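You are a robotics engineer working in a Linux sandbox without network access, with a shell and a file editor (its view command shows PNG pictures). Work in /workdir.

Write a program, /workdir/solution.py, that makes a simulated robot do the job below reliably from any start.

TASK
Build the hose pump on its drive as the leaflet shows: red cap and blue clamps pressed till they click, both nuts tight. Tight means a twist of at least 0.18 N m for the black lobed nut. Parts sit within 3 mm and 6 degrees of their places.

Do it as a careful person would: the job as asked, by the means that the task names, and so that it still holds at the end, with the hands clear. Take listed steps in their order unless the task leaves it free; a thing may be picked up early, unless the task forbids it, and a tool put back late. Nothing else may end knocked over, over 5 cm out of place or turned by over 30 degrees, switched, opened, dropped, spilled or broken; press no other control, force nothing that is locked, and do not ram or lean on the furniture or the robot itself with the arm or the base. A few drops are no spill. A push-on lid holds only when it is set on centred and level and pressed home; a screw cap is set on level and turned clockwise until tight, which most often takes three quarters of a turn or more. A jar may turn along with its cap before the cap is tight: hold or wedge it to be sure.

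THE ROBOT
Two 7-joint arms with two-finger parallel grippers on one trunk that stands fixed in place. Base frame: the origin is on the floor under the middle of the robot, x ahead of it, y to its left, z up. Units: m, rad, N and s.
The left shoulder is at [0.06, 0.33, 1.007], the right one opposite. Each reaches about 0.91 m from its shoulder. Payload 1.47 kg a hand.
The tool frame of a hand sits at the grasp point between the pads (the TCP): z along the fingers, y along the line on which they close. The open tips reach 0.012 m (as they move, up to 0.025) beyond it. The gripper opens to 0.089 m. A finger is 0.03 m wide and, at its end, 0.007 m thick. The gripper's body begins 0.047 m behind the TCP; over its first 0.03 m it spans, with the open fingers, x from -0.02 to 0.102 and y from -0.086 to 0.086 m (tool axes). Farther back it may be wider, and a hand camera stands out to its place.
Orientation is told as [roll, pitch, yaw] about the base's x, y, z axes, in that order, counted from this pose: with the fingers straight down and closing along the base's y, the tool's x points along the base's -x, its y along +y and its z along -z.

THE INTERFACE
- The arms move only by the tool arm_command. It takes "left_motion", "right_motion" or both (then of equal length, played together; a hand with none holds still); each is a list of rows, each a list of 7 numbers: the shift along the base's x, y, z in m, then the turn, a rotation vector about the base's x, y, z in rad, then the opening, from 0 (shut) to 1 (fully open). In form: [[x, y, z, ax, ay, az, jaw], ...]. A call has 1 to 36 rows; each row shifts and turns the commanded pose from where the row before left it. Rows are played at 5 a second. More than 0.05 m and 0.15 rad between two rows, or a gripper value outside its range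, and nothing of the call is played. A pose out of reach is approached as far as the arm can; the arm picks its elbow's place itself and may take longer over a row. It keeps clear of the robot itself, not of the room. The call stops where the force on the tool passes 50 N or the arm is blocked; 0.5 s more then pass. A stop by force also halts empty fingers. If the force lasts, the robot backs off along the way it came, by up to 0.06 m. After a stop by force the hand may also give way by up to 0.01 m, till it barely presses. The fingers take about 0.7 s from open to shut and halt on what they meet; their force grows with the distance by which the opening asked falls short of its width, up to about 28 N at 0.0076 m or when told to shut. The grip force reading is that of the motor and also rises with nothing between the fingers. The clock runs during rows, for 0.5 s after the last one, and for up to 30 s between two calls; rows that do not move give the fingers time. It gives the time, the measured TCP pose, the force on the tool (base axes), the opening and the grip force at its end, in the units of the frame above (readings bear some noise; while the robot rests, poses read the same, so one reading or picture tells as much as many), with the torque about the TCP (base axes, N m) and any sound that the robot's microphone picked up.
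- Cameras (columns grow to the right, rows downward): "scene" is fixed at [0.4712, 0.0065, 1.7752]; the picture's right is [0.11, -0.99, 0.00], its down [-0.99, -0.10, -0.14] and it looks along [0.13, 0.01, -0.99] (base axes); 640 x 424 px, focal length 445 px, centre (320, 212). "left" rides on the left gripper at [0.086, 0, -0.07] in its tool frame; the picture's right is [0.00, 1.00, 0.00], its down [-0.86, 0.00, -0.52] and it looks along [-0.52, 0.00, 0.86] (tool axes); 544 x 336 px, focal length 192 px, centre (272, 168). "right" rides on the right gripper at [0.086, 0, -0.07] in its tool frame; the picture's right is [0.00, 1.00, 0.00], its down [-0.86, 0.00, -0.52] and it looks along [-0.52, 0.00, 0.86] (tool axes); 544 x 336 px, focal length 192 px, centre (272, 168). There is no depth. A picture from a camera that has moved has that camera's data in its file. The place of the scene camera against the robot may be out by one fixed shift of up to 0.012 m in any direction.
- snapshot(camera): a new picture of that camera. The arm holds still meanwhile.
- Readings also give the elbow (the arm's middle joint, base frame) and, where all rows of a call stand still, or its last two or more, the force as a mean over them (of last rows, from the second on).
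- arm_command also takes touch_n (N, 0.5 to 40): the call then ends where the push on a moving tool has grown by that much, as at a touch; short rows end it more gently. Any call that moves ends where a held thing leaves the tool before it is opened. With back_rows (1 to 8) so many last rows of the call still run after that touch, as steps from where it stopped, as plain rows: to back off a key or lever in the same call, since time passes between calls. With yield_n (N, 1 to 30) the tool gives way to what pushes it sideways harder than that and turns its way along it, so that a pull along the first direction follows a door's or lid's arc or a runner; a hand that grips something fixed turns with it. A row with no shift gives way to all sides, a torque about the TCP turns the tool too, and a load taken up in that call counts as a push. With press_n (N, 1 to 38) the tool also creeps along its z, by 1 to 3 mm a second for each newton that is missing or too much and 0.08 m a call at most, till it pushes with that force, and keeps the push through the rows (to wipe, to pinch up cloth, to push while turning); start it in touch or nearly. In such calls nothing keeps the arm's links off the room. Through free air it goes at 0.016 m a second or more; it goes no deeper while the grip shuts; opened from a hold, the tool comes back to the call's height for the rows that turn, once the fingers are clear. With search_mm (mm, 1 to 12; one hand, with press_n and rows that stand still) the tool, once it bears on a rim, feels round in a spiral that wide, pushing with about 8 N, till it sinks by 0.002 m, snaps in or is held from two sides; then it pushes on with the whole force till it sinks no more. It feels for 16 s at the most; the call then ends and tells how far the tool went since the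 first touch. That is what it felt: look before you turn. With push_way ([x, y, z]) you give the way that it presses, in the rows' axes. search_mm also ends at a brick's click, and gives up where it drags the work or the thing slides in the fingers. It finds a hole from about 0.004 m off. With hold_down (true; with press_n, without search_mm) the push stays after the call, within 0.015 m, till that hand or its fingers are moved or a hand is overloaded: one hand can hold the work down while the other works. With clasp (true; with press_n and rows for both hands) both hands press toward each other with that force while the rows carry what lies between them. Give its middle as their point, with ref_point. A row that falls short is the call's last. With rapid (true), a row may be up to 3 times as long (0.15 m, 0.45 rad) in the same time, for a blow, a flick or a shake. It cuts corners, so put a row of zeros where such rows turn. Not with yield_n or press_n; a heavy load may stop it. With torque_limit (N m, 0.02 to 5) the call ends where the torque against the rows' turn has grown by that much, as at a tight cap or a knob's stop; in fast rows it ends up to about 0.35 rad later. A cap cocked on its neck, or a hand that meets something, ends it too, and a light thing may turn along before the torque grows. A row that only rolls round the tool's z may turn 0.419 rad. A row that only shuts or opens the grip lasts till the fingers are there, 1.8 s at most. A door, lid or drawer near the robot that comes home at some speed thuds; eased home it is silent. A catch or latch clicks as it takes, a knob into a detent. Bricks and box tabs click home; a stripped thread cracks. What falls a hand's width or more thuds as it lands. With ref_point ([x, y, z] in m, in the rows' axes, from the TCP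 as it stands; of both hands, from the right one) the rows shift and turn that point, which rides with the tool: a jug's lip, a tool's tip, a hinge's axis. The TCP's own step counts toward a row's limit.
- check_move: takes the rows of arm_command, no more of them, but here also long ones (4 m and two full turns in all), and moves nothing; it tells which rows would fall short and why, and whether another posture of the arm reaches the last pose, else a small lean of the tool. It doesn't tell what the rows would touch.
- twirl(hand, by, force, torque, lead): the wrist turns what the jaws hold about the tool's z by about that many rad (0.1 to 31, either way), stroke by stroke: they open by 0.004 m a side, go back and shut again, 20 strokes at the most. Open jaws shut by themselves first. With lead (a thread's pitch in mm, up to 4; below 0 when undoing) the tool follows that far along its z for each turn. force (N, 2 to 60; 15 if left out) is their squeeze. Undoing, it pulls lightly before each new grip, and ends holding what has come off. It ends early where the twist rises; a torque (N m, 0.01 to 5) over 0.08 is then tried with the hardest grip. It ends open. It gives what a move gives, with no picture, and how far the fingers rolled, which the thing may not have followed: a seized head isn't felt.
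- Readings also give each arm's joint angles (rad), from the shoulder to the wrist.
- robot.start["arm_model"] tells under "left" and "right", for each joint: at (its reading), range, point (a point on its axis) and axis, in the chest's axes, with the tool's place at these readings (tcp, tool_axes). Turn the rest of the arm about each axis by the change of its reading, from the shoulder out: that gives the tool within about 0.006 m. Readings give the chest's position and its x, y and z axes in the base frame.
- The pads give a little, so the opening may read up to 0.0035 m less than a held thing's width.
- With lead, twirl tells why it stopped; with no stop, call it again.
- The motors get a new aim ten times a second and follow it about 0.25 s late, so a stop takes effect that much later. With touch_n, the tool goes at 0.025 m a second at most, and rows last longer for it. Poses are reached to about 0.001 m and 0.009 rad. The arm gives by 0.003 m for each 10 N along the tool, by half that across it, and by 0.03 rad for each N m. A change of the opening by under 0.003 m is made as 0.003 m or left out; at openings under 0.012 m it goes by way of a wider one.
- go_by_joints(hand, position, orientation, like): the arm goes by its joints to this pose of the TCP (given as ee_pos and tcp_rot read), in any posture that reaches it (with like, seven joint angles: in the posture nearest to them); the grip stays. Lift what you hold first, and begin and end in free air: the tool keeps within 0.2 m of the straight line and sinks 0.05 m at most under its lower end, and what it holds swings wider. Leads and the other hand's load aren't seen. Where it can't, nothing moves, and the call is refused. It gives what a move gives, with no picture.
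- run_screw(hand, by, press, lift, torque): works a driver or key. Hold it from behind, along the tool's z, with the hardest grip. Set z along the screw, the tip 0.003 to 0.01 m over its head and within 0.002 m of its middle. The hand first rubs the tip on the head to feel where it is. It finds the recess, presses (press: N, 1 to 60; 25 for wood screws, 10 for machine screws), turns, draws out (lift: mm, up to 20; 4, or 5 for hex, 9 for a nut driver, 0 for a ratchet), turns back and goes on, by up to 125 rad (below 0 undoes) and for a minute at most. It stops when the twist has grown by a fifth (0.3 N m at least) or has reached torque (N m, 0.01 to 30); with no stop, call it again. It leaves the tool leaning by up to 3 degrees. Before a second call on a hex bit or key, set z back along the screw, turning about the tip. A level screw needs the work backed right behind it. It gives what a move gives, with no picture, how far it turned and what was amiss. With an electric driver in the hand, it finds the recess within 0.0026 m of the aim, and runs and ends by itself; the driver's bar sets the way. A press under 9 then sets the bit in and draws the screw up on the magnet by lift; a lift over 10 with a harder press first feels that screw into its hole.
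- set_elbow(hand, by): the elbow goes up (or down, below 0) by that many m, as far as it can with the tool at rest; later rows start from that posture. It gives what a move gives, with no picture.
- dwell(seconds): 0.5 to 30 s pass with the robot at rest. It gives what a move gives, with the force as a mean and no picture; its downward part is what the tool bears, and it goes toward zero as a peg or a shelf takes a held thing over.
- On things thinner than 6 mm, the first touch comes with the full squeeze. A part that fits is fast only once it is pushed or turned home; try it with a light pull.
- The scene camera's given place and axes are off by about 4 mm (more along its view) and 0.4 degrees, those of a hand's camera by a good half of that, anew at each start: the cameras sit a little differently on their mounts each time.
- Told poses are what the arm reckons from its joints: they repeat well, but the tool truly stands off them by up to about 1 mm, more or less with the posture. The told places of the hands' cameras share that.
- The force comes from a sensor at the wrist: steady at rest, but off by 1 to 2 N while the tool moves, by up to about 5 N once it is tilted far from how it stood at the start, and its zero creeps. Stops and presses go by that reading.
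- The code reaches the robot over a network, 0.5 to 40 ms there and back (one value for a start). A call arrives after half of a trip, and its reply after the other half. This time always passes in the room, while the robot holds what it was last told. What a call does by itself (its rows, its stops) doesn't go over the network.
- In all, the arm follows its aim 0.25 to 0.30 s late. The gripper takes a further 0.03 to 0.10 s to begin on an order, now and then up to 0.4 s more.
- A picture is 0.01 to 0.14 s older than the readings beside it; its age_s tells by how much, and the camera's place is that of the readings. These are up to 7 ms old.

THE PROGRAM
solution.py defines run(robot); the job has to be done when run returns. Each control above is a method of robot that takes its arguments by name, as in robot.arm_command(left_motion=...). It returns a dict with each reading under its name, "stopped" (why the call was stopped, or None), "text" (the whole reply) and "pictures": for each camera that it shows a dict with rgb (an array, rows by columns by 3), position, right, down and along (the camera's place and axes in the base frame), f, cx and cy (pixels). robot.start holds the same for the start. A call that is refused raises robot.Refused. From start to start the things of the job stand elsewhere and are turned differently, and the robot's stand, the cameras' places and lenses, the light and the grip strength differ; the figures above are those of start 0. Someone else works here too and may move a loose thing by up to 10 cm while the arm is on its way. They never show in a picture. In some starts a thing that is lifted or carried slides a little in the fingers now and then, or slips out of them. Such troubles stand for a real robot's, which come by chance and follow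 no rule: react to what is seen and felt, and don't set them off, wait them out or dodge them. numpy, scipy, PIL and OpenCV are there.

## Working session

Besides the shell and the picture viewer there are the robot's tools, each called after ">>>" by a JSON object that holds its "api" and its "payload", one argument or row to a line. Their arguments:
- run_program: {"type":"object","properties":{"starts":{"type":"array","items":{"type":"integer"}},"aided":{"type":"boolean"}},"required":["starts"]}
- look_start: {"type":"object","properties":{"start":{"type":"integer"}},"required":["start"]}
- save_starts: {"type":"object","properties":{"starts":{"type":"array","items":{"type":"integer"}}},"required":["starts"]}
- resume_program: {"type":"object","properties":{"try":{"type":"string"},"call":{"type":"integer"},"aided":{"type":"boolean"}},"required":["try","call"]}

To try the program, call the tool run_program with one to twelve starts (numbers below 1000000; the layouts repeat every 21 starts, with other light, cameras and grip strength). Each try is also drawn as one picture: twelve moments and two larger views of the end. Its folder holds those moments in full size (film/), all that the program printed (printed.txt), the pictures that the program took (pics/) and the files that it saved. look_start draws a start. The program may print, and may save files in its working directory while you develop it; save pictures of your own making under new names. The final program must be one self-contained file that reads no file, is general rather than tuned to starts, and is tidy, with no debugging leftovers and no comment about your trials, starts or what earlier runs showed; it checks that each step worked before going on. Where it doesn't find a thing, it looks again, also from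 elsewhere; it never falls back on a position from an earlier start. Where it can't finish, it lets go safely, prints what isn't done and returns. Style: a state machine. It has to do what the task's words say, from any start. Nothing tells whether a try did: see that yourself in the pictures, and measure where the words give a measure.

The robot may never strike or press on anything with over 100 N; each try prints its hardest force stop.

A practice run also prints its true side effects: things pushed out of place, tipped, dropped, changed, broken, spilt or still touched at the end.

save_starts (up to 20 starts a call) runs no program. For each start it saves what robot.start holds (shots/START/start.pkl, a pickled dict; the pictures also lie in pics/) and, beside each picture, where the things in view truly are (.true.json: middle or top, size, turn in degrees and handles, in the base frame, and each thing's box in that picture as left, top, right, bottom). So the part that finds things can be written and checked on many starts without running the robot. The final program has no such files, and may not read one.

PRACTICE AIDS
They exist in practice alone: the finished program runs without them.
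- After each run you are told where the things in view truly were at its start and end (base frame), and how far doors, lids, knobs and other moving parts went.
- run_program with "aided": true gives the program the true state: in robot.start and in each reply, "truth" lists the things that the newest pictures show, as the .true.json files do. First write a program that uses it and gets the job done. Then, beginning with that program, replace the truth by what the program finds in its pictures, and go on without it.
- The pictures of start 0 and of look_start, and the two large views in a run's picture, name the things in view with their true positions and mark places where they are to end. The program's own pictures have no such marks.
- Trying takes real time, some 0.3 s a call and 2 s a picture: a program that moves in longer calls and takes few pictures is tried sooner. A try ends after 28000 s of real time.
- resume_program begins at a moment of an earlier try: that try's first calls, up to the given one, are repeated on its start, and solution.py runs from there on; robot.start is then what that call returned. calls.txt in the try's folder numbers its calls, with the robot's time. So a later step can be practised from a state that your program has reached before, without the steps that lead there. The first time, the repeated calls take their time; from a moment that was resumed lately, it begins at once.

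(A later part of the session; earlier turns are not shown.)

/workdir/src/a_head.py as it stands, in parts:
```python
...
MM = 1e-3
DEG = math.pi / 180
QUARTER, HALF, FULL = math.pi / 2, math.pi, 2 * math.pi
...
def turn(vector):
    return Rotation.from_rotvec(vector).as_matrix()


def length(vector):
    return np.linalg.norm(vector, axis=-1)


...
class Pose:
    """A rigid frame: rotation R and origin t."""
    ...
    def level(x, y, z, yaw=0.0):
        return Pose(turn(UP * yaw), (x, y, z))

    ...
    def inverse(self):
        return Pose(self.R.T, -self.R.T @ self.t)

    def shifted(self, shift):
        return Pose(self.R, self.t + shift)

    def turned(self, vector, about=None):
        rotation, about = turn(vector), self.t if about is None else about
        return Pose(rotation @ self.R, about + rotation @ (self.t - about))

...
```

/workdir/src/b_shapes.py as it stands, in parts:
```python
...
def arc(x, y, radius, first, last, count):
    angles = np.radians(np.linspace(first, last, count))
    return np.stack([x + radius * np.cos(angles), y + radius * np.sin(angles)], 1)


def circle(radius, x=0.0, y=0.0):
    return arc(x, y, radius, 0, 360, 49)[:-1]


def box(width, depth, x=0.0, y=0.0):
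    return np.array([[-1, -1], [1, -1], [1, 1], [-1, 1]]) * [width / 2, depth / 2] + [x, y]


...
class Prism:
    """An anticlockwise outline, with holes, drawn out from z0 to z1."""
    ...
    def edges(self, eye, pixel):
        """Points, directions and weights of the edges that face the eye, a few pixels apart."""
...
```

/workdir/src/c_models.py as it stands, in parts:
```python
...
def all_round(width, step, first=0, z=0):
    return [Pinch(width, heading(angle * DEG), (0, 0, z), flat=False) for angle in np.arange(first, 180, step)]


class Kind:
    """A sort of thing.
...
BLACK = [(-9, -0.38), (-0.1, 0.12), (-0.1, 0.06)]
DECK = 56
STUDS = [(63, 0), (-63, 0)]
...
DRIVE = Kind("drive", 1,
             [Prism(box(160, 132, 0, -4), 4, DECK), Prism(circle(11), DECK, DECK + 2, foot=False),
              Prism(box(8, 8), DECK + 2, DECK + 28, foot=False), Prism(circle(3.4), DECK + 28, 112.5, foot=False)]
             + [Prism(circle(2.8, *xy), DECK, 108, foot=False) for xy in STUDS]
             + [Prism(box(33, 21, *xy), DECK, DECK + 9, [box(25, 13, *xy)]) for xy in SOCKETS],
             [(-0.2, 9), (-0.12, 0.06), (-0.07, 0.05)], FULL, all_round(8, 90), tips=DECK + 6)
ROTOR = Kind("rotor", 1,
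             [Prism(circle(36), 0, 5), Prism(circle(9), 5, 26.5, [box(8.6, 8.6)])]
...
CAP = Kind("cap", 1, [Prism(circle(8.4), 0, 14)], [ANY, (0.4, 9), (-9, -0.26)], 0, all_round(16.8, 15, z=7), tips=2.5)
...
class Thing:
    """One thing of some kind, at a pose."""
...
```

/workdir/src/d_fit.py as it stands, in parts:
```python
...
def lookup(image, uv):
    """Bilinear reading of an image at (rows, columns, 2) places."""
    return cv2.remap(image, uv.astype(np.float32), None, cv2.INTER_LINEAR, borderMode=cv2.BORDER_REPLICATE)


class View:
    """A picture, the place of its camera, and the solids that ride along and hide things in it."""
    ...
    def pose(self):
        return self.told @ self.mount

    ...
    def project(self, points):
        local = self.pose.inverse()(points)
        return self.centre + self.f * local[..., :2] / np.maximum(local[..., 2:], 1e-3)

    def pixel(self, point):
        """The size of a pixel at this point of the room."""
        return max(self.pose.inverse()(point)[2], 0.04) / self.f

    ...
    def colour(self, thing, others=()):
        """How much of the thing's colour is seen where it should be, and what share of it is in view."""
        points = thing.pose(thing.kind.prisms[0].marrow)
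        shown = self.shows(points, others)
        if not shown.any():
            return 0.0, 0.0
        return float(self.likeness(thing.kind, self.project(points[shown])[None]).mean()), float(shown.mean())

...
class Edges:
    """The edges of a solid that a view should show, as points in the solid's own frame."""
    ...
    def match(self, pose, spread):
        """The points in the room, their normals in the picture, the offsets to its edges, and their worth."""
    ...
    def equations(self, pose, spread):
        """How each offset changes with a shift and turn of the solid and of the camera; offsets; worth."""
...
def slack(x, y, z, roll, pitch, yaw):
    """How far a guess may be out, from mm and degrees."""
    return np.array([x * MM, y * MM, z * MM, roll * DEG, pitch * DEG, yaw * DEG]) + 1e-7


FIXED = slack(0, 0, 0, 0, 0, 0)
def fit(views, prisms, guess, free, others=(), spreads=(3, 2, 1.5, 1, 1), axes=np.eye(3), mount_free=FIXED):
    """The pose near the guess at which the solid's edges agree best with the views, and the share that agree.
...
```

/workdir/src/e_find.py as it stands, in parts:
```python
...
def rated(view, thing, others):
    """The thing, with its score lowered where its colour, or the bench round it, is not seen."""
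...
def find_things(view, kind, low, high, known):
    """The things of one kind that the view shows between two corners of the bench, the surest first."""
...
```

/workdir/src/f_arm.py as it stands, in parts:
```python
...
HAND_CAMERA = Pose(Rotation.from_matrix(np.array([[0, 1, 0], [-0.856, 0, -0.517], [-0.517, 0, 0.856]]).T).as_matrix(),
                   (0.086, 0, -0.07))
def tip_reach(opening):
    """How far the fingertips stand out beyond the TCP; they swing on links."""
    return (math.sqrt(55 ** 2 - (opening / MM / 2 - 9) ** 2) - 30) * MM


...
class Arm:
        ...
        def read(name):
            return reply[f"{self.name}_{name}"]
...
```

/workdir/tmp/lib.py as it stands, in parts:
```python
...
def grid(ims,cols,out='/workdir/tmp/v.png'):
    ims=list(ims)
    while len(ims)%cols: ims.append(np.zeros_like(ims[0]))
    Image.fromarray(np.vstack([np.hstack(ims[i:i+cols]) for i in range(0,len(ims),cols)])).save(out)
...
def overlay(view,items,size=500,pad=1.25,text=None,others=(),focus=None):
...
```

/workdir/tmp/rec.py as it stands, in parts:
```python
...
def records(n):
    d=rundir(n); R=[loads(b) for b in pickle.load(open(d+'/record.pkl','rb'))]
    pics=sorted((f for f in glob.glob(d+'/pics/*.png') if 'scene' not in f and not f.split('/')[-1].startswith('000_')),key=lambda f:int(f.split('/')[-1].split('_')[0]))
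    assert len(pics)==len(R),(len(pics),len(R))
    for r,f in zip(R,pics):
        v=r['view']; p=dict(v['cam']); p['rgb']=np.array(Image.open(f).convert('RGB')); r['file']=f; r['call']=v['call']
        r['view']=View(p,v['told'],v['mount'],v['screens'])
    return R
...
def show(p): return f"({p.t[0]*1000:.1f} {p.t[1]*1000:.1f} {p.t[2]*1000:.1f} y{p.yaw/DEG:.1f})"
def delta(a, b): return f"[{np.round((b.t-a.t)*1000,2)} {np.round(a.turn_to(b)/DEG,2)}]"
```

>>> {"api": "run_program", "payload": {
  "starts": [3,10,14,17,29],
  "aided": true
}}

```text
start 3: the program ran to its end; ended at 108 s after 71 calls; force stops 0; side effects: none; picture: runs/012_start3/film.png
truly, at the start (base frame, m): pump drive middle [0.595, 0.235, 0.796], turned -174.0 degrees; cream pump track middle [0.713, 0.519, 0.758], turned -82.0 degrees; black pump rotor middle [0.813, 0.121, 0.756], turned -40.0 degrees; orange roller middle [0.533, -0.25, 0.75], turned 105.0 degrees; orange roller middle [0.728, 0.314, 0.75], turned -29.0 degrees; orange roller middle [0.719, 0.006, 0.75], turned -35.0 degrees; orange roller middle [0.772, 0.277, 0.75], turned 146.0 degrees; silver rotor plate middle [0.546, 0.478, 0.749], turned -43.0 degrees; clear pump cover middle [0.78, -0.17, 0.754], turned -99.0 degrees; blue tube clamp middle [0.643, -0.11, 0.746], turned -108.0 degrees; black lobed nut middle [0.539, -0.002, 0.748], turned -136.0 degrees; blue tube clamp middle [0.615, 0.037, 0.746], turned -18.0 degrees; black lobed nut middle [0.608, -0.187, 0.748], turned -174.0 degrees; red rotor cap middle [0.716, 0.096, 0.747], turned 35.0 degrees
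truly, at the end (base frame, m): pump drive middle [0.595, 0.235, 0.796], turned -174.0 degrees; cream pump track middle [0.713, 0.519, 0.758], turned -82.0 degrees; black pump rotor middle [0.813, 0.121, 0.756], turned -40.0 degrees; orange roller middle [0.533, -0.25, 0.75], turned 105.0 degrees; orange roller middle [0.728, 0.314, 0.75], turned -29.0 degrees; orange roller middle [0.719, 0.006, 0.75], turned -35.0 degrees; orange roller middle [0.772, 0.277, 0.75], turned 146.0 degrees; silver rotor plate middle [0.546, 0.478, 0.749], turned -43.0 degrees; clear pump cover middle [0.78, -0.17, 0.754], turned -99.0 degrees; blue tube clamp middle [0.643, -0.11, 0.746], turned -108.0 degrees; black lobed nut middle [0.539, -0.002, 0.748], turned -136.0 degrees; blue tube clamp middle [0.615, 0.037, 0.746], turned -18.0 degrees; black lobed nut middle [0.608, -0.187, 0.748], turned -174.0 degrees; red rotor cap middle [0.716, 0.096, 0.747], turned 35.0 degrees; pump leaflet middle [1.03, 0.104, 0.873], turned -83.0 degrees
#0 call 0 t=0 survey 
   [1] 4s l go_by_joints  p=[ 196.2  705.9 1006.9] F=[0.2 0.2 0. ] w=88.7 
   [2] 7s r go_by_joints  p=[ 196.7 -706.3 1007. ] F=[ 0.3  0.3 -0.1] w=88.7 
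#2 call 3 t=7 measure_drive 
calls 71 sim 107.6 real 82

start 10: the program ran to its end; ended at 103 s after 67 calls; force stops 0; side effects: none; picture: runs/012_start10/film.png
truly, at the start (base frame, m): pump drive middle [0.675, 0.185, 0.796], turned 12.0 degrees; cream pump track middle [0.696, 0.382, 0.758], turned 102.0 degrees; black pump rotor middle [0.569, 0.391, 0.756], turned -156.0 degrees; orange roller middle [0.51, -0.006, 0.75], turned -92.0 degrees; orange roller middle [0.455, 0.332, 0.75], turned 170.0 degrees; orange roller middle [0.439, 0.267, 0.75], turned -17.0 degrees; orange roller middle [0.644, -0.221, 0.75], turned -35.0 degrees; silver rotor plate middle [0.601, 0.624, 0.749], turned -47.0 degrees; clear pump cover middle [0.687, -0.035, 0.754], turned 110.0 degrees; blue tube clamp middle [0.54, 0.228, 0.746], turned 140.0 degrees; black lobed nut middle [0.477, -0.079, 0.748], turned 16.0 degrees; blue tube clamp middle [0.46, 0.093, 0.746], turned 91.0 degrees; black lobed nut middle [0.524, 0.135, 0.748], turned -121.0 degrees; red rotor cap middle [0.547, -0.073, 0.747], turned -83.0 degrees
truly, at the end (base frame, m): pump drive middle [0.675, 0.185, 0.796], turned 12.0 degrees; cream pump track middle [0.696, 0.382, 0.758], turned 102.0 degrees; black pump rotor middle [0.569, 0.391, 0.756], turned -156.0 degrees; orange roller middle [0.51, -0.006, 0.75], turned -92.0 degrees; orange roller middle [0.455, 0.332, 0.75], turned 170.0 degrees; orange roller middle [0.644, -0.221, 0.75], turned -35.0 degrees; silver rotor plate middle [0.601, 0.624, 0.749], turned -47.0 degrees; clear pump cover middle [0.687, -0.035, 0.754], turned 110.0 degrees; black lobed nut middle [0.477, -0.079, 0.748], turned 16.0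 degrees; blue tube clamp middle [0.46, 0.093, 0.746], turned 91.0 degrees; black lobed nut middle [0.524, 0.135, 0.748], turned -121.0 degrees; red rotor cap middle [0.547, -0.073, 0.747], turned -83.0 degrees; pump leaflet middle [0.935, 0.381, 0.873], turned -76.0 degrees
#0 call 0 t=0 survey 
   [1] 4s l go_by_joints  p=[ 195.9  705.7 1006.8] F=[0.  0.1 0.2] w=88.8 
   [2] 7s r go_by_joints  p=[ 195.9 -706.5 1007.2] F=[ 0.3 -0.3  0.3] w=88.8 
#2 call 3 t=7 measure_drive 
calls 67 sim 102.8 real 81

start 14: the program ran to its end; ended at 102 s after 67 calls; force stops 0; side effects: none; picture: runs/012_start14/film.png
truly, at the start (base frame, m): pump drive middle [0.682, 0.3, 0.796], turned 113.0 degrees; cream pump track middle [0.89, 0.378, 0.758], turned 106.0 degrees; black pump rotor middle [0.75, 0.456, 0.756], turned -176.0 degrees; orange roller middle [0.641, -0.08, 0.75], turned -11.0 degrees; orange roller middle [0.668, 0.104, 0.75], turned -163.0 degrees; orange roller middle [0.554, 0.296, 0.75], turned -124.0 degrees; orange roller middle [0.732, -0.111, 0.75], turned 49.0 degrees; silver rotor plate middle [0.646, 0.481, 0.749], turned 92.0 degrees; clear pump cover middle [0.827, -0.022, 0.754], turned 174.0 degrees; blue tube clamp middle [0.674, 0.05, 0.746], turned -25.0 degrees; black lobed nut middle [0.674, -0.013, 0.748], turned 142.0 degrees; blue tube clamp middle [0.625, -0.131, 0.746], turned 69.0 degrees; black lobed nut middle [0.557, 0.182, 0.748], turned -2.0 degrees; red rotor cap middle [0.603, 0.172, 0.747], turned -84.0 degrees
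truly, at the end (base frame, m): pump drive middle [0.682, 0.3, 0.796], turned 113.0 degrees; cream pump track middle [0.89, 0.378, 0.758], turned 106.0 degrees; black pump rotor middle [0.75, 0.456, 0.756], turned -176.0 degrees; orange roller middle [0.641, -0.08, 0.75], turned -11.0 degrees; orange roller middle [0.668, 0.104, 0.75], turned -163.0 degrees; orange roller middle [0.554, 0.296, 0.75], turned -124.0 degrees; orange roller middle [0.732, -0.111, 0.75], turned 49.0 degrees; silver rotor plate middle [0.646, 0.481, 0.749], turned 92.0 degrees; clear pump cover middle [0.827, -0.022, 0.754], turned 174.0 degrees; blue tube clamp middle [0.674, 0.05, 0.746], turned -25.0 degrees; black lobed nut middle [0.674, -0.013, 0.748], turned 142.0 degrees; blue tube clamp middle [0.625, -0.131, 0.746], turned 69.0 degrees; black lobed nut middle [0.557, 0.182, 0.748], turned -2.0 degrees; red rotor cap middle [0.603, 0.172, 0.747], turned -84.0 degrees; pump leaflet middle [1.084, 0.248, 0.873], turned -87.0 degrees
#0 call 0 t=0 survey 
   [1] 4s l go_by_joints  p=[ 195.8  705.9 1006.6] F=[-0.1  0.  -0.1] w=88.8 
   [2] 8s r go_by_joints  p=[ 196.4 -705.6 1006.8] F=[ 0.   0.  -0.3] w=88.8 
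#2 call 3 t=8 measure_drive 
calls 67 sim 101.6 real 82

start 17: the program ran to its end; ended at 97 s after 63 calls; force stops 0; side effects: none; picture: runs/012_start17/film.png
truly, at the start (base frame, m): pump drive middle [0.687, 0.193, 0.796], turned 165.0 degrees; cream pump track middle [0.781, 0.417, 0.758], turned -127.0 degrees; black pump rotor middle [0.49, 0.236, 0.756], turned -151.0 degrees; orange roller middle [0.637, 0.008, 0.75], turned 143.0 degrees; orange roller middle [0.561, 0.153, 0.75], turned 95.0 degrees; orange roller middle [0.453, -0.085, 0.75], turned 66.0 degrees; orange roller middle [0.489, -0.217, 0.75], turned 12.0 degrees; silver rotor plate middle [0.588, 0.464, 0.749], turned 120.0 degrees; clear pump cover middle [0.775, -0.181, 0.754], turned 94.0 degrees; blue tube clamp middle [0.655, -0.087, 0.746], turned 84.0 degrees; black lobed nut middle [0.461, 0.073, 0.748], turned 178.0 degrees; blue tube clamp middle [0.614, 0.069, 0.746], turned -34.0 degrees; black lobed nut middle [0.582, -0.176, 0.748], turned -111.0 degrees; red rotor cap middle [0.806, 0.073, 0.747], turned 78.0 degrees
truly, at the end (base frame, m): pump drive middle [0.687, 0.193, 0.796], turned 165.0 degrees; cream pump track middle [0.781, 0.417, 0.758], turned -127.0 degrees; black pump rotor middle [0.49, 0.236, 0.756], turned -151.0 degrees; orange roller middle [0.637, 0.008, 0.75], turned 143.0 degrees; orange roller middle [0.561, 0.153, 0.75], turned 95.0 degrees; orange roller middle [0.453, -0.085, 0.75], turned 66.0 degrees; orange roller middle [0.489, -0.217, 0.75], turned 12.0 degrees; silver rotor plate middle [0.588, 0.464, 0.749], turned 120.0 degrees; clear pump cover middle [0.775, -0.181, 0.754], turned 94.0 degrees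; blue tube clamp middle [0.655, -0.087, 0.746], turned 84.0 degrees; black lobed nut middle [0.461, 0.073, 0.748], turned 178.0 degrees; blue tube clamp middle [0.614, 0.069, 0.746], turned -34.0 degrees; black lobed nut middle [0.582, -0.176, 0.748], turned -111.0 degrees; red rotor cap middle [0.806, 0.073, 0.747], turned 78.0 degrees; pump leaflet middle [0.966, 0.093, 0.873], turned -96.0 degrees
#0 call 0 t=0 survey 
   [1] 4s l go_by_joints  p=[ 196.4  705.7 1006.9] F=[ 0.1  0.2 -0.2] w=88.9 
   [2] 7s r go_by_joints  p=[ 196.5 -706.  1007.2] F=[0.1 0.1 0.1] w=88.9 
#2 call 3 t=7 measure_drive 
calls 63 sim 96.6 real 79

start 29: the program ran to its end; ended at 97 s after 63 calls; force stops 0; side effects: none; picture: runs/012_start29/film.png
truly, at the start (base frame, m): pump drive middle [0.689, 0.232, 0.796], turned -173.0 degrees; cream pump track middle [0.693, 0.512, 0.758], turned -13.0 degrees; black pump rotor middle [0.485, 0.434, 0.756], turned 110.0 degrees; orange roller middle [0.496, -0.077, 0.75], turned -107.0 degrees; orange roller middle [0.584, -0.156, 0.75], turned -1.0 degrees; orange roller middle [0.555, 0.234, 0.75], turned 22.0 degrees; orange roller middle [0.569, 0.371, 0.75], turned 111.0 degrees; silver rotor plate middle [0.551, 0.554, 0.749], turned 87.0 degrees; clear pump cover middle [0.661, -0.021, 0.754], turned -138.0 degrees; blue tube clamp middle [0.48, 0.028, 0.746], turned 163.0 degrees; black lobed nut middle [0.529, -0.018, 0.748], turned -177.0 degrees; blue tube clamp middle [0.791, 0.077, 0.746], turned -12.0 degrees; black lobed nut middle [0.569, 0.119, 0.748], turned 19.0 degrees; red rotor cap middle [0.54, 0.277, 0.747], turned -34.0 degrees
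truly, at the end (base frame, m): pump drive middle [0.689, 0.232, 0.796], turned -173.0 degrees; cream pump track middle [0.693, 0.512, 0.758], turned -13.0 degrees; black pump rotor middle [0.485, 0.434, 0.756], turned 110.0 degrees; orange roller middle [0.496, -0.077, 0.75], turned -107.0 degrees; orange roller middle [0.584, -0.156, 0.75], turned -1.0 degrees; orange roller middle [0.569, 0.371, 0.75], turned 111.0 degrees; silver rotor plate middle [0.551, 0.554, 0.749], turned 87.0 degrees; clear pump cover middle [0.661, -0.021, 0.754], turned -138.0 degrees; blue tube clamp middle [0.48, 0.028, 0.746], turned 163.0 degrees; black lobed nut middle [0.529, -0.018, 0.748], turned -177.0 degrees; blue tube clamp middle [0.791, 0.077, 0.746], turned -12.0 degrees; black lobed nut middle [0.569, 0.119, 0.748], turned 19.0 degrees; red rotor cap middle [0.54, 0.277, 0.747], turned -34.0 degrees; pump leaflet middle [0.945, 0.348, 0.873], turned -100.0 degrees
#0 call 0 t=0 survey 
   [1] 4s l go_by_joints  p=[ 196.2  706.2 1007.5] F=[0.  0.1 0.1] w=88.8 
   [2] 7s r go_by_joints  p=[ 196.  -705.4 1007.2] F=[ 0.4 -0.1 -0.3] w=88.8 
#2 call 3 t=7 measure_drive 
calls 63 sim 96.7 real 80
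```

```bash
cd /workdir; sed -i "s#def rundir(n): .*#def rundir(n): return glob.glob(f'/workdir/runs/{n:03d}_*' if isinstance(n,int) else '/workdir/runs/%03d_start%d'%n)[0]#" tmp/rec.py
cat > tmp/q.py <<'EOF'
exec(open('/workdir/tmp/rec.py').read())
R=records((12,3))
print(len(R),[ (i,round(r['tool'].lean/DEG)) for i,r in enumerate(R)])
d=[t for t in R[4]['things'] if t.kind is DRIVE][0]
def plain(v,focus,size=640):
    a=v.project(focus); c=(a.min(0)+a.max(0))/2; h=(a.max(0)-a.min(0)).max()/2*1.05; s=size/(2*h)
    return cv2.warpAffine(v.rgb,np.array([[s,0,size/2-s*c[0]],[0,s,size/2-s*c[1]]]),(size,size),flags=cv2.INTER_CUBIC)
grid([plain(R[i]['view'],d.hull)[::-1,::-1] for i in (15,17,19,21)],2)
EOF
python tmp/q.py
```

```text
30 [(0, 180), (1, 180), (2, 180), (3, 180), (4, 180), (5, 180), (6, 180), (7, 180), (8, 180), (9, 180), (10, 180), (11, 180), (12, 180), (13, 180), (14, 180), (15, 155), (16, 160), (17, 155), (18, 160), (19, 155), (20, 160), (21, 155), (22, 160), (23, 180), (24, 180), (25, 180), (26, 180), (27, 180), (28, 180), (29, 180)]
```

View /workdir/tmp/v.png

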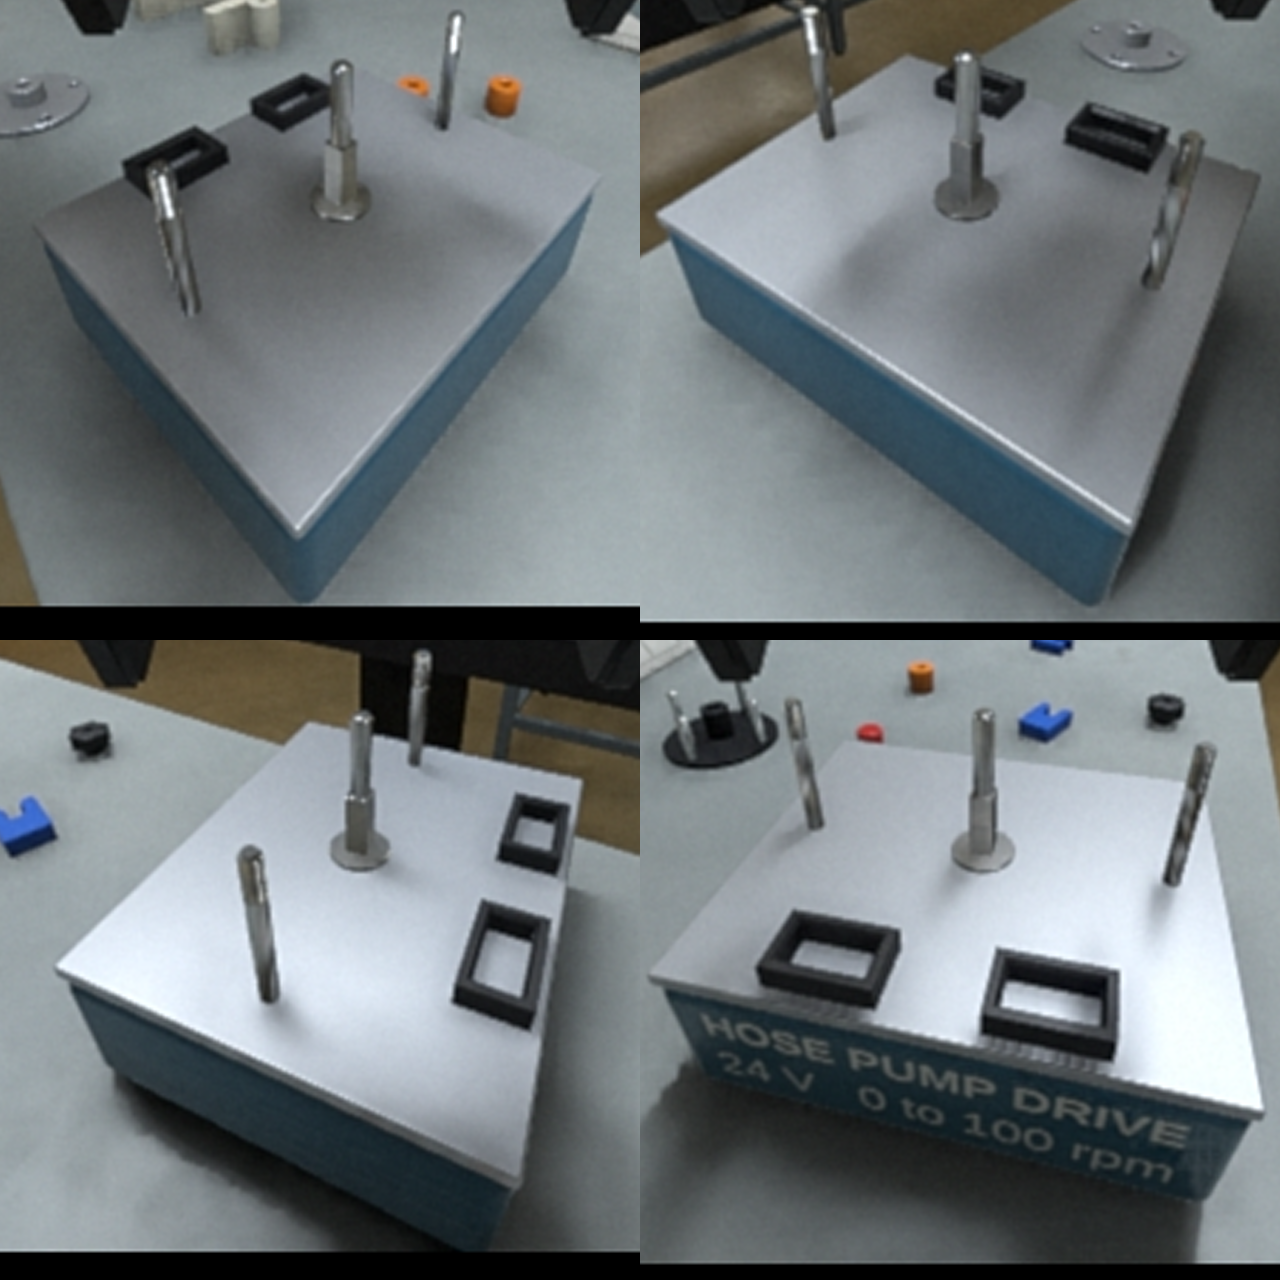

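```bash
cd /workdir; cat > tmp/ba.py <<'EOF'
exec(open('/workdir/tmp/rec.py').read())
def dense(prisms,eye,view,pose):
    f=[e for p in prisms for e in p.edges(eye,view.pixel(pose((p.low+p.high)/2)))]
    return np.concatenate([e[0] for e in f]),np.concatenate([e[1] for e in f])
def signed_bias(e,pose,normals):
    uv=e.view.project(pose(e.points)); g=np.log(e.view.rgb.astype(np.float32).mean(2)+10)
    a=lookup(g,(uv+1.5*normals)[None])[0]; b=lookup(g,(uv-1.5*normals)[None])[0]
    return np.clip(b-a,-2,2)
def bundle(build,P,sig,groups,iters,lens=True,fixed_pose=False,pose_sig=(5,5,1,.03,.03,3)):
    """groups: list of dict(views,pose,mount,others)"""
    keys=[k for k in P if sig.get(k,2)>0]; P0=dict(P); nk=len(keys)
    for g in groups: g.setdefault('lens',np.zeros(2)); g['pose0']=g['pose']; g['mount0']=g['mount']; g['acc']=np.zeros(14)
    for spread in iters:
        prisms=build(P); pert=[build({**P,k:P[k]+0.05}) for k in keys]
        N=nk+1+14*len(groups); H=np.zeros((N,N)); b=np.zeros(N); ss=sw=tw=0
        for gi,g in enumerate(groups):
            for v in g['views']:
                v.mount=g['mount']; pose=g['pose']; e=Edges(v,prisms,pose,g.get('others',()))
                if len(e.points)<8: continue
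                J,off,w=e.equations(pose,spread); world,normals,_,_=e.match(pose,spread)
                eye=pose.inverse()(v.pose.t); pull=J[:,:3]@pose.R; D=np.zeros((len(off),N))
                for j,pp in enumerate(pert):
                    q,qw=dense(pp,eye,v,pose); dist,i=cKDTree(np.c_[q,qw*0.002]).query(np.c_[e.points,e.ways*0.002])
                    d=q[i]-e.points; d-=e.ways*(d*e.ways).sum(1)[:,None]; d[length(d)>0.15*MM]=0
                    D[:,j]=(pull*d).sum(1)/0.05
                D[:,nk]=signed_bias(e,pose,normals)
                o=nk+1+14*gi; D[:,o:o+12]=J; r=(v.project(world)-v.centre)
                D[:,o+12]=(r*normals).sum(1); D[:,o+13]=(r*normals).sum(1)*(r**2).sum(1)/v.f**2
                Jn=J[:,:6]; w=w*2/spread**2*0.5
                A=np.linalg.inv(Jn.T@(Jn*w[:,None])+np.diag(slack(.2,.2,.2,.06,.06,.06)**-2))
                DW=D*w[:,None]; C=DW.T@Jn
                H+=DW.T@D-C@A@C.T; b+=DW.T@off-C@A@(Jn.T@(w*off))
                ss+=(w*off**2).sum(); sw+=w.sum(); tw+=e.weights.sum()/spread**2
        s=np.concatenate([[sig.get(k,2) for k in keys],[1 if lens else 1e-6]]+[np.r_[slack(*pose_sig),(FIXED if g.get('fixmount') else slack(3,3,3,.4,.4,.4)),[.01,.02] if lens==2 else [1e-7]*2] for g in groups])
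        cur=np.concatenate([[P[k]-P0[k] for k in keys],[0]]+[g['acc'] for g in groups])
        x=np.linalg.solve(H+np.diag(s**-2),b-cur/s**2); sd=np.sqrt(np.diag(np.linalg.inv(H+np.diag(s**-2))))
        for j,k in enumerate(keys): P[k]+=x[j]
        for gi,g in enumerate(groups):
            d=x[nk+1+14*gi:nk+15+14*gi]; g['acc'][:12]+=d[:12]; g['lens']=d[12:]; a=g['acc']
            g['pose']=g['pose0'].shifted(a[:3]).turned(a[3:6]); g['mount']=g['mount0']@Pose(turn(a[9:12]),a[6:9])
        print('spread',spread,'rms %.3f'%np.sqrt(ss/sw),'support %.2f'%(sw/tw),'bias %.3f'%x[nk],flush=True)
    print(' '.join(f'{k}={P[k]:.2f}({sd[j]:.2f})' for j,k in enumerate(keys)))
    for g in groups:
        for v in g['views']: v.mount=g['mount']
        print(g.get('name'),show(g['pose']),'lean %.2f'%(g['pose'].lean/DEG),'mount',delta(Pose(),g['mount']),np.round(g['lens'],4))
    return P
EOF
cat > tmp/q.py <<'EOF'
exec(open('/workdir/tmp/ba.py').read())
def build(p):
    S=[(p['sx'],p['sy']),(-p['sx'],p['sy'])]; U=[(p['ux'],p['uy']),(-p['ux'],p['uy'])]; Z=p['deck']
    return [Prism(box(p['w'],p['d'],0,p['cy']),Z-p['th'],Z),Prism(circle(p['wr']),Z,p['wz'],foot=False),Prism(box(p['q'],p['q']),p['wz'],p['qz'],foot=False),Prism(circle(p['r']),p['qz'],p['rz'],foot=False)]+[Prism(circle(p['ur'],*xy),Z,p['uz'],foot=False) for xy in U]+[Prism(box(p['ow'],p['od'],*xy),Z,p['sz'],[box(p['iw'],p['id'],*xy)]) for xy in S]
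P=dict(w=160,d=132,cy=-4,th=4,deck=56,wr=11,wz=58,q=8,qz=84,r=3.4,rz=112.5,ux=63,uy=0,ur=2.8,uz=108,sx=30.5,sy=-54.5,ow=33,od=21,iw=25,id=13,sz=65)
groups=[]
for s in (3,10,14,17,29):
    R=records((12,s)); d=[t for t in R[4]['things'] if t.kind is DRIVE][0]
    groups.append(dict(name=s,views=[r['view'] for r in R if r['state']!='fingers'][3:],pose=Pose.level(*d.pose.t[:2],.74,d.pose.yaw),mount=R[4]['view'].mount))
P=bundle(build,P,dict(w=.3,d=.3,th=1,deck=2),groups,[2,1.5,1.2,1,1,0.8],lens=int(sys.argv[1]),pose_sig=(5,5,.5,.1,.1,3))
pickle.dump((P,[(g['name'],g['pose'].R,g['pose'].t,g['mount'].R,g['mount'].t) for g in groups]),open('/workdir/tmp/ba%s.pkl'%sys.argv[1],'wb'))
grid([overlay(groups[a]['views'][i],[(build(P),groups[a]['pose'])],700,1.05) for a,i in ((0,1),(1,3),(2,14),(3,5))],2,'/workdir/tmp/v%s.png'%sys.argv[1])
EOF
export OMP_NUM_THREADS=1; (time python tmp/q.py 1 > tmp/o1.txt) 2>&1 | grep real & python tmp/q.py 2 > tmp/o2.txt; wait; cat tmp/o1.txt tmp/o2.txt
```

```text
real	0m35.491s
spread 2 rms 0.930 support 0.72 bias -0.228
spread 1.5 rms 0.637 support 0.73 bias -0.119
spread 1.2 rms 0.487 support 0.73 bias -0.076
spread 1 rms 0.421 support 0.72 bias -0.039
spread 1 rms 0.410 support 0.72 bias -0.030
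spread 0.8 rms 0.369 support 0.69 bias 0.008
w=159.31(0.14) d=131.29(0.11) cy=-3.93(0.03) th=5.21(0.27) deck=57.19(0.24) wr=11.16(0.03) wz=58.61(0.25) q=7.73(0.05) qz=82.98(0.26) r=3.42(0.02) rz=111.68(0.25) ux=63.28(0.06) uy=-0.02(0.03) ur=2.81(0.01) uz=108.79(0.24) sx=30.15(0.03) sy=-56.26(0.05) ow=32.80(0.05) od=20.71(0.04) iw=25.20(0.06) id=13.12(0.04) sz=65.54(0.24)
3 (595.2 230.8 740.4 y-174.0) lean 0.18 mount [[ 3.34  1.99 -3.16] [ 0.12 -0.2   0.06]] [-0.  0.]
10 (674.6 190.2 739.4 y11.8) lean 0.15 mount [[ 1.34 -1.24  4.53] [-0.15 -0.26  0.02]] [-0. -0.]
14 (678.3 298.5 740.0 y113.6) lean 0.16 mount [[ 1.08 -0.34  1.36] [-0.09  0.11 -0.34]] [-0.  0.]
17 (686.6 189.2 740.3 y164.8) lean 0.16 mount [[ 1.51 -0.78  1.74] [-0.15  0.08 -0.21]] [ 0. -0.]
29 (688.9 227.9 740.2 y-173.4) lean 0.13 mount [[-3.29  2.08 -0.92] [ 0.14 -0.07 -0.32]] [-0. -0.]
spread 2 rms 0.930 support 0.72 bias -0.227
spread 1.5 rms 0.716 support 0.71 bias -0.122
spread 1.2 rms 0.652 support 0.67 bias -0.101
spread 1 rms 0.603 support 0.63 bias -0.088
spread 1 rms 0.610 support 0.63 bias -0.091
spread 0.8 rms 0.556 support 0.56 bias -0.071
w=159.47(0.17) d=131.66(0.14) cy=-4.23(0.03) th=8.92(0.34) deck=57.15(0.24) wr=11.19(0.03) wz=58.57(0.26) q=7.67(0.05) qz=83.00(0.26) r=3.38(0.02) rz=111.98(0.25) ux=63.43(0.07) uy=0.02(0.03) ur=2.59(0.01) uz=109.47(0.25) sx=30.13(0.03) sy=-56.34(0.06) ow=32.56(0.05) od=20.47(0.04) iw=25.51(0.06) id=13.65(0.04) sz=65.80(0.24)
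3 (595.2 230.6 740.4 y-174.0) lean 0.17 mount [[ 3.22  2.76 -2.35] [ 0.32 -0.18  0.03]] [-0.0049  0.0044]
10 (674.6 190.4 739.5 y11.8) lean 0.17 mount [[ 1.27 -0.7   6.09] [-0.01 -0.25 -0.02]] [-0.0076 -0.0005]
14 (678.3 298.6 739.6 y113.5) lean 0.08 mount [[1.19 0.51 5.46] [ 0.2   0.08 -0.29]] [-0.0176  0.0134]
17 (686.5 189.0 740.3 y164.9) lean 0.07 mount [[ 1.43 -0.65  2.98] [-0.13  0.11 -0.28]] [-0.0043 -0.0106]
29 (688.9 227.8 740.2 y-173.4) lean 0.06 mount [[-3.32  2.48  0.66] [ 0.23 -0.07 -0.3 ]] [-0.0062 -0.0042]
```

```bash
cd /workdir; cat > tmp/q.py <<'EOF'
exec(open('/workdir/tmp/rec.py').read())
P,GG=pickle.load(open('/workdir/tmp/ba1.pkl','rb'))
ims=[]
for gi,idx in ((0,(0,3,4,6)),(3,(0,3,4,6))):
    s=GG[gi][0]; R=[r for r in records((12,s)) if r['state']=='fingers']; m=Pose(*GG[gi][3:])
    for i in idx:
        r=R[i]; v=View(r['view'].picture,HAND_CAMERA,m); w=r['width']; tip=tip_reach(w)
        c=v.project(np.array([0,w/2*(i==0),0.0])); sc=4.5; size=400
        g=(255*(v.rgb/255.)**0.55).astype(np.uint8)
        im=cv2.warpAffine(g,np.array([[sc,0,size/2-sc*c[0]],[0,sc,size*0.55-sc*c[1]]]),(size,size),flags=cv2.INTER_CUBIC)
        for x in (-.015,.015):
            for y in (w/2,w/2+.007,-w/2,-w/2-.007):
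                for z in (tip,tip-.01,tip-.02):
                    p=(v.project(np.array([x,y,z]))-c)*sc+(size/2,size*.55); cv2.circle(im,tuple(np.round(p).astype(int)),2,(0,255,0) if x>0 else (255,0,255),-1)
        cv2.putText(im,f'{s} w={w*1000:.1f}',(4,14),0,0.5,(255,255,0),1); ims.append(im)
grid(ims,4)
EOF
python tmp/q.py
```

```text
(no output)
```

View /workdir/tmp/v.png

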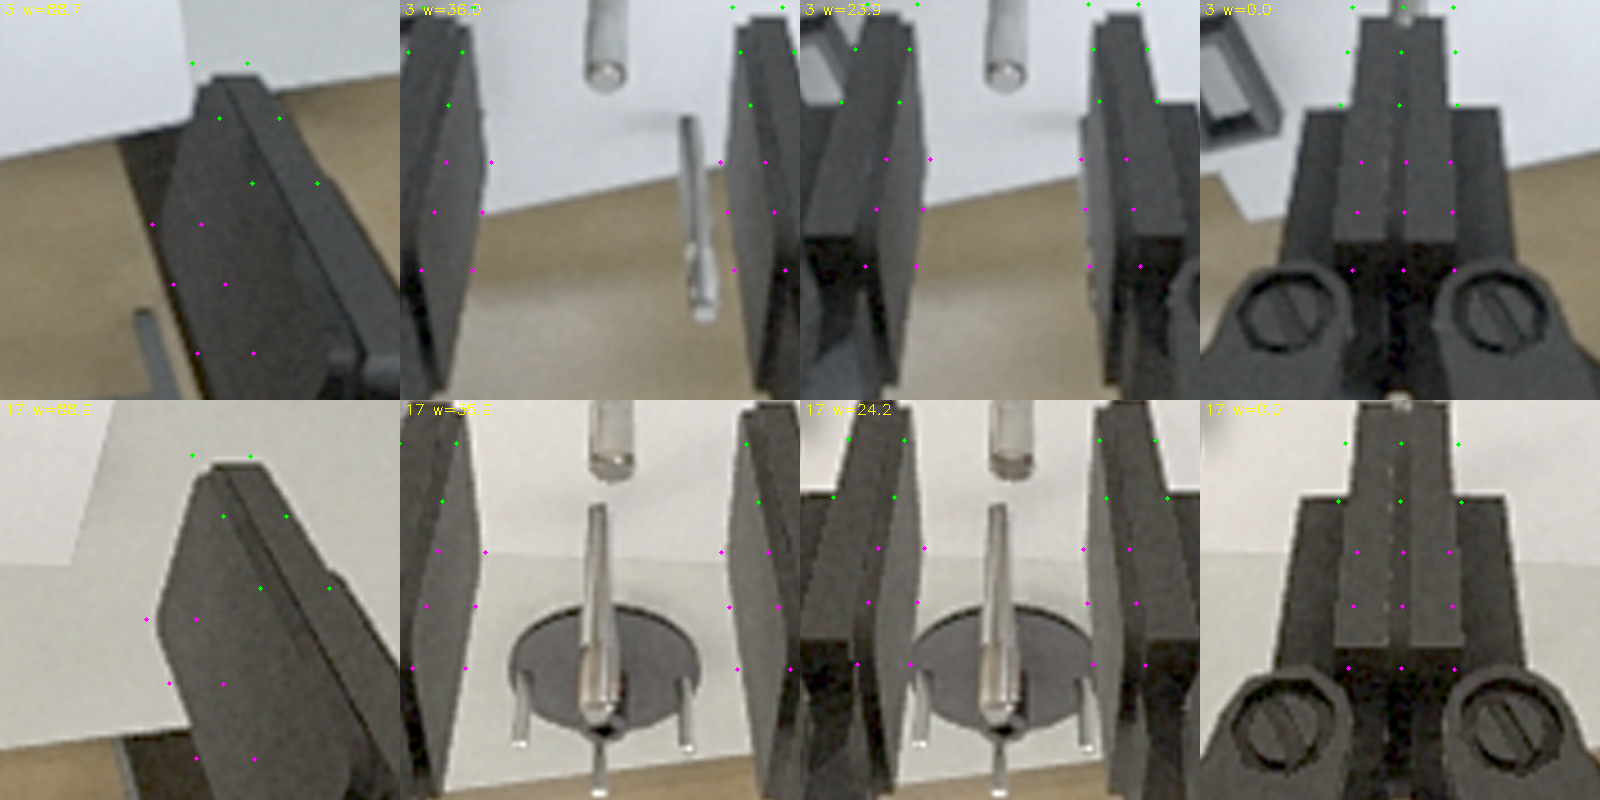

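View /workdir/tmp/v1.png

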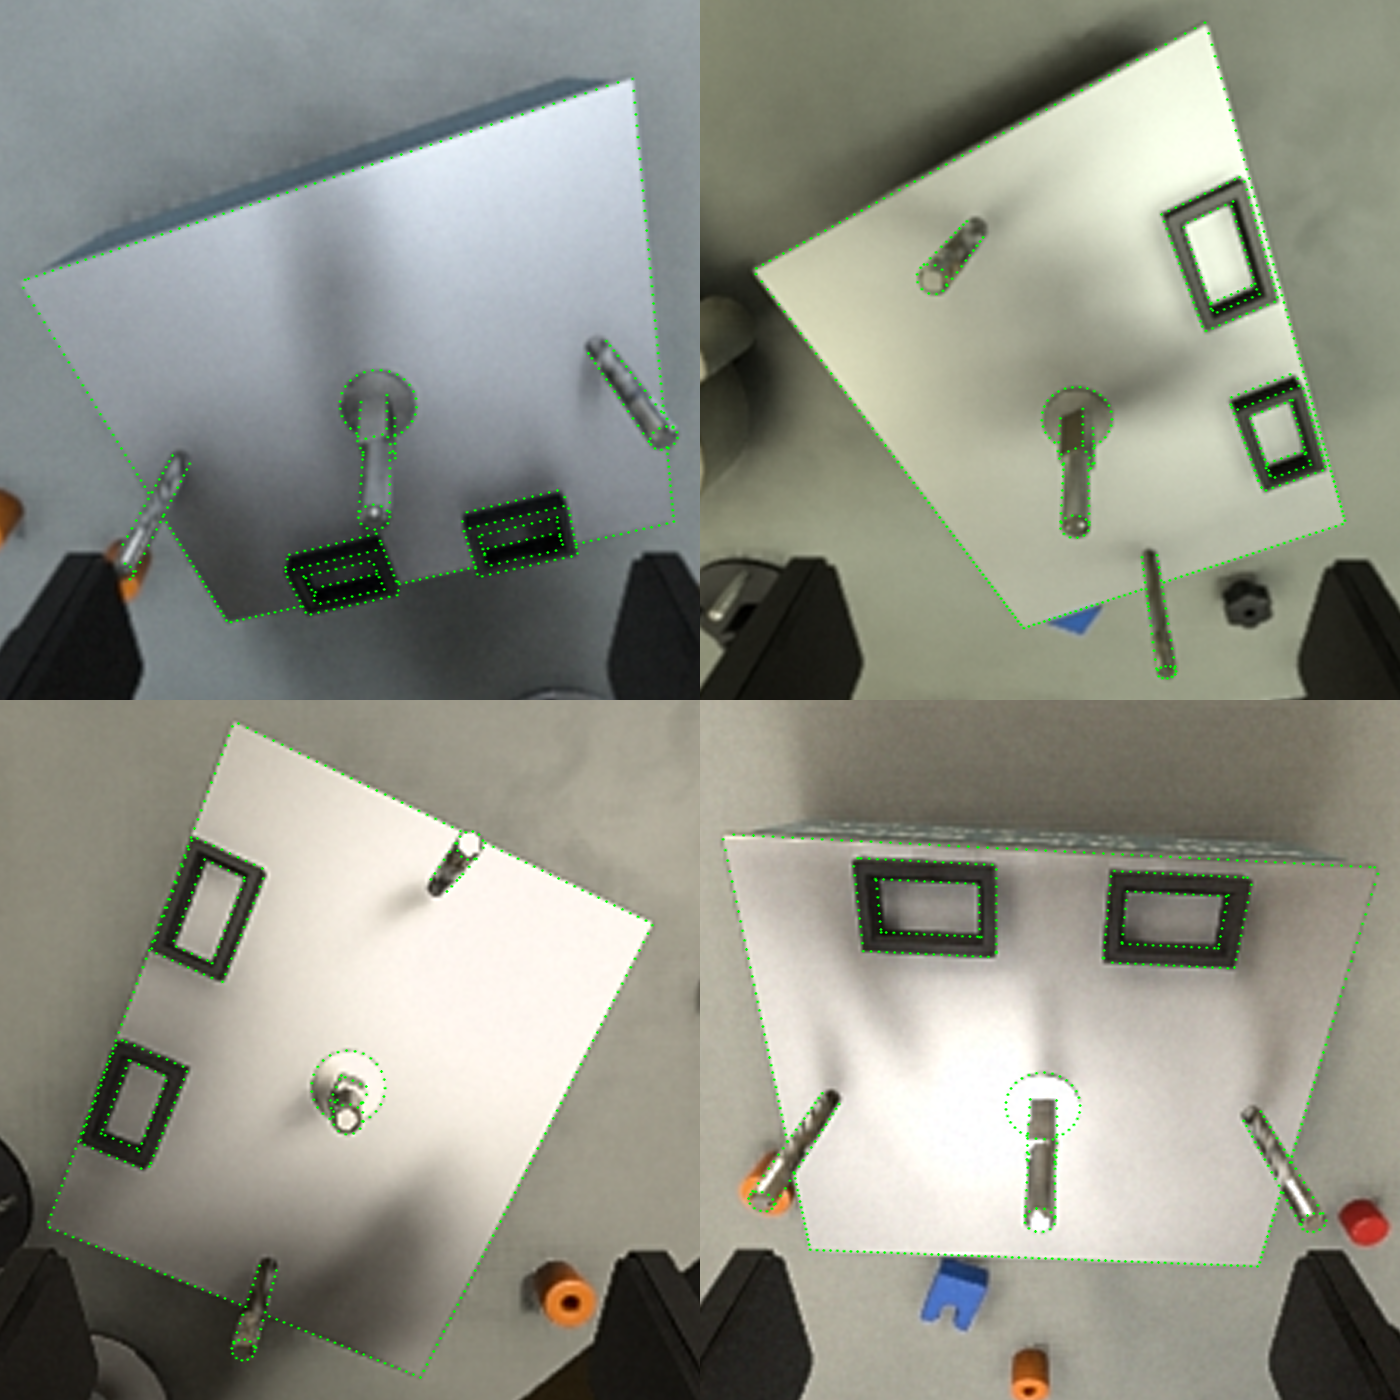

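```bash
cd /workdir; python - <<'EOF'
import re
p='src/c_models.py'; s=open(p).read()
old=s[s.index('DECK = 56'):s.index('ROTOR = Kind')]
new='''DECK = 57.5
STUDS = [(63.3, 0), (-63.3, 0)]
SOCKETS = [(30.1, -56.2), (-30.1, -56.2)]
PINS = arc(0, 0, 29, 45, 315, 4)

DRIVE = Kind("drive", 1,
             [Prism(box(159.4, 131.4, 0, -4), DECK - 5, DECK), Prism(box(154, 126, 0, -4), 0, DECK - 5, foot=False),
              Prism(circle(11.1), DECK, DECK + 1.5, foot=False), Prism(box(7.8, 7.8), DECK + 1.5, 83.3, foot=False),
              Prism(circle(3.4), 83.3, 112, foot=False)]
             + [Prism(circle(2.8, *xy), DECK, 109, foot=False) for xy in STUDS]
             + [Prism(box(32.8, 20.7, *xy), DECK, DECK + 8.4, [box(25.2, 13.1, *xy)]) for xy in SOCKETS],
             [(-0.2, 9), (-0.12, 0.06), (-0.07, 0.05)], FULL, all_round(8, 90), tips=DECK + 6)
'''
open(p,'w').write(s.replace(old,new))
EOF
cat > tmp/q.py <<'EOF'
exec(open('/workdir/tmp/rec.py').read())
R=records(11); r=R[15]; v=r['view']
cap=[t for t in r['things'] if t.kind is CAP][0]; others=[t.solid for t in r['things'] if t is not cap]
print(show(cap.pose),v.colour(cap,others))
seen=Thing(CAP,*fit([v],*cap.solid,slack(6,6,0,0,0,10),others,(5,3,2,1.5,1,1))); print(show(seen.pose),seen.score,v.colour(seen,others),rated(v,seen,others).score)
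near=np.array([.531,-.16])
print([ (show(t.pose),t.score) for t in find_things(v,CAP,near-.14,near+.14,[t for t in r['things'] if t is not cap])])
grid([overlay(v,[cap.solid,seen.solid],336,3),v.rgb[:,:336],v.rgb[:,-336:]],3)
EOF
python tmp/q.py
```

```text
(547.3 -72.0 740.0 y-1.3) (0.11075302958488464, 1.0)
(546.3 -72.8 740.0 y1.9) 0.5675187009236913 (0.14612872898578644, 1.0) 0.08293078644164367
[]
```

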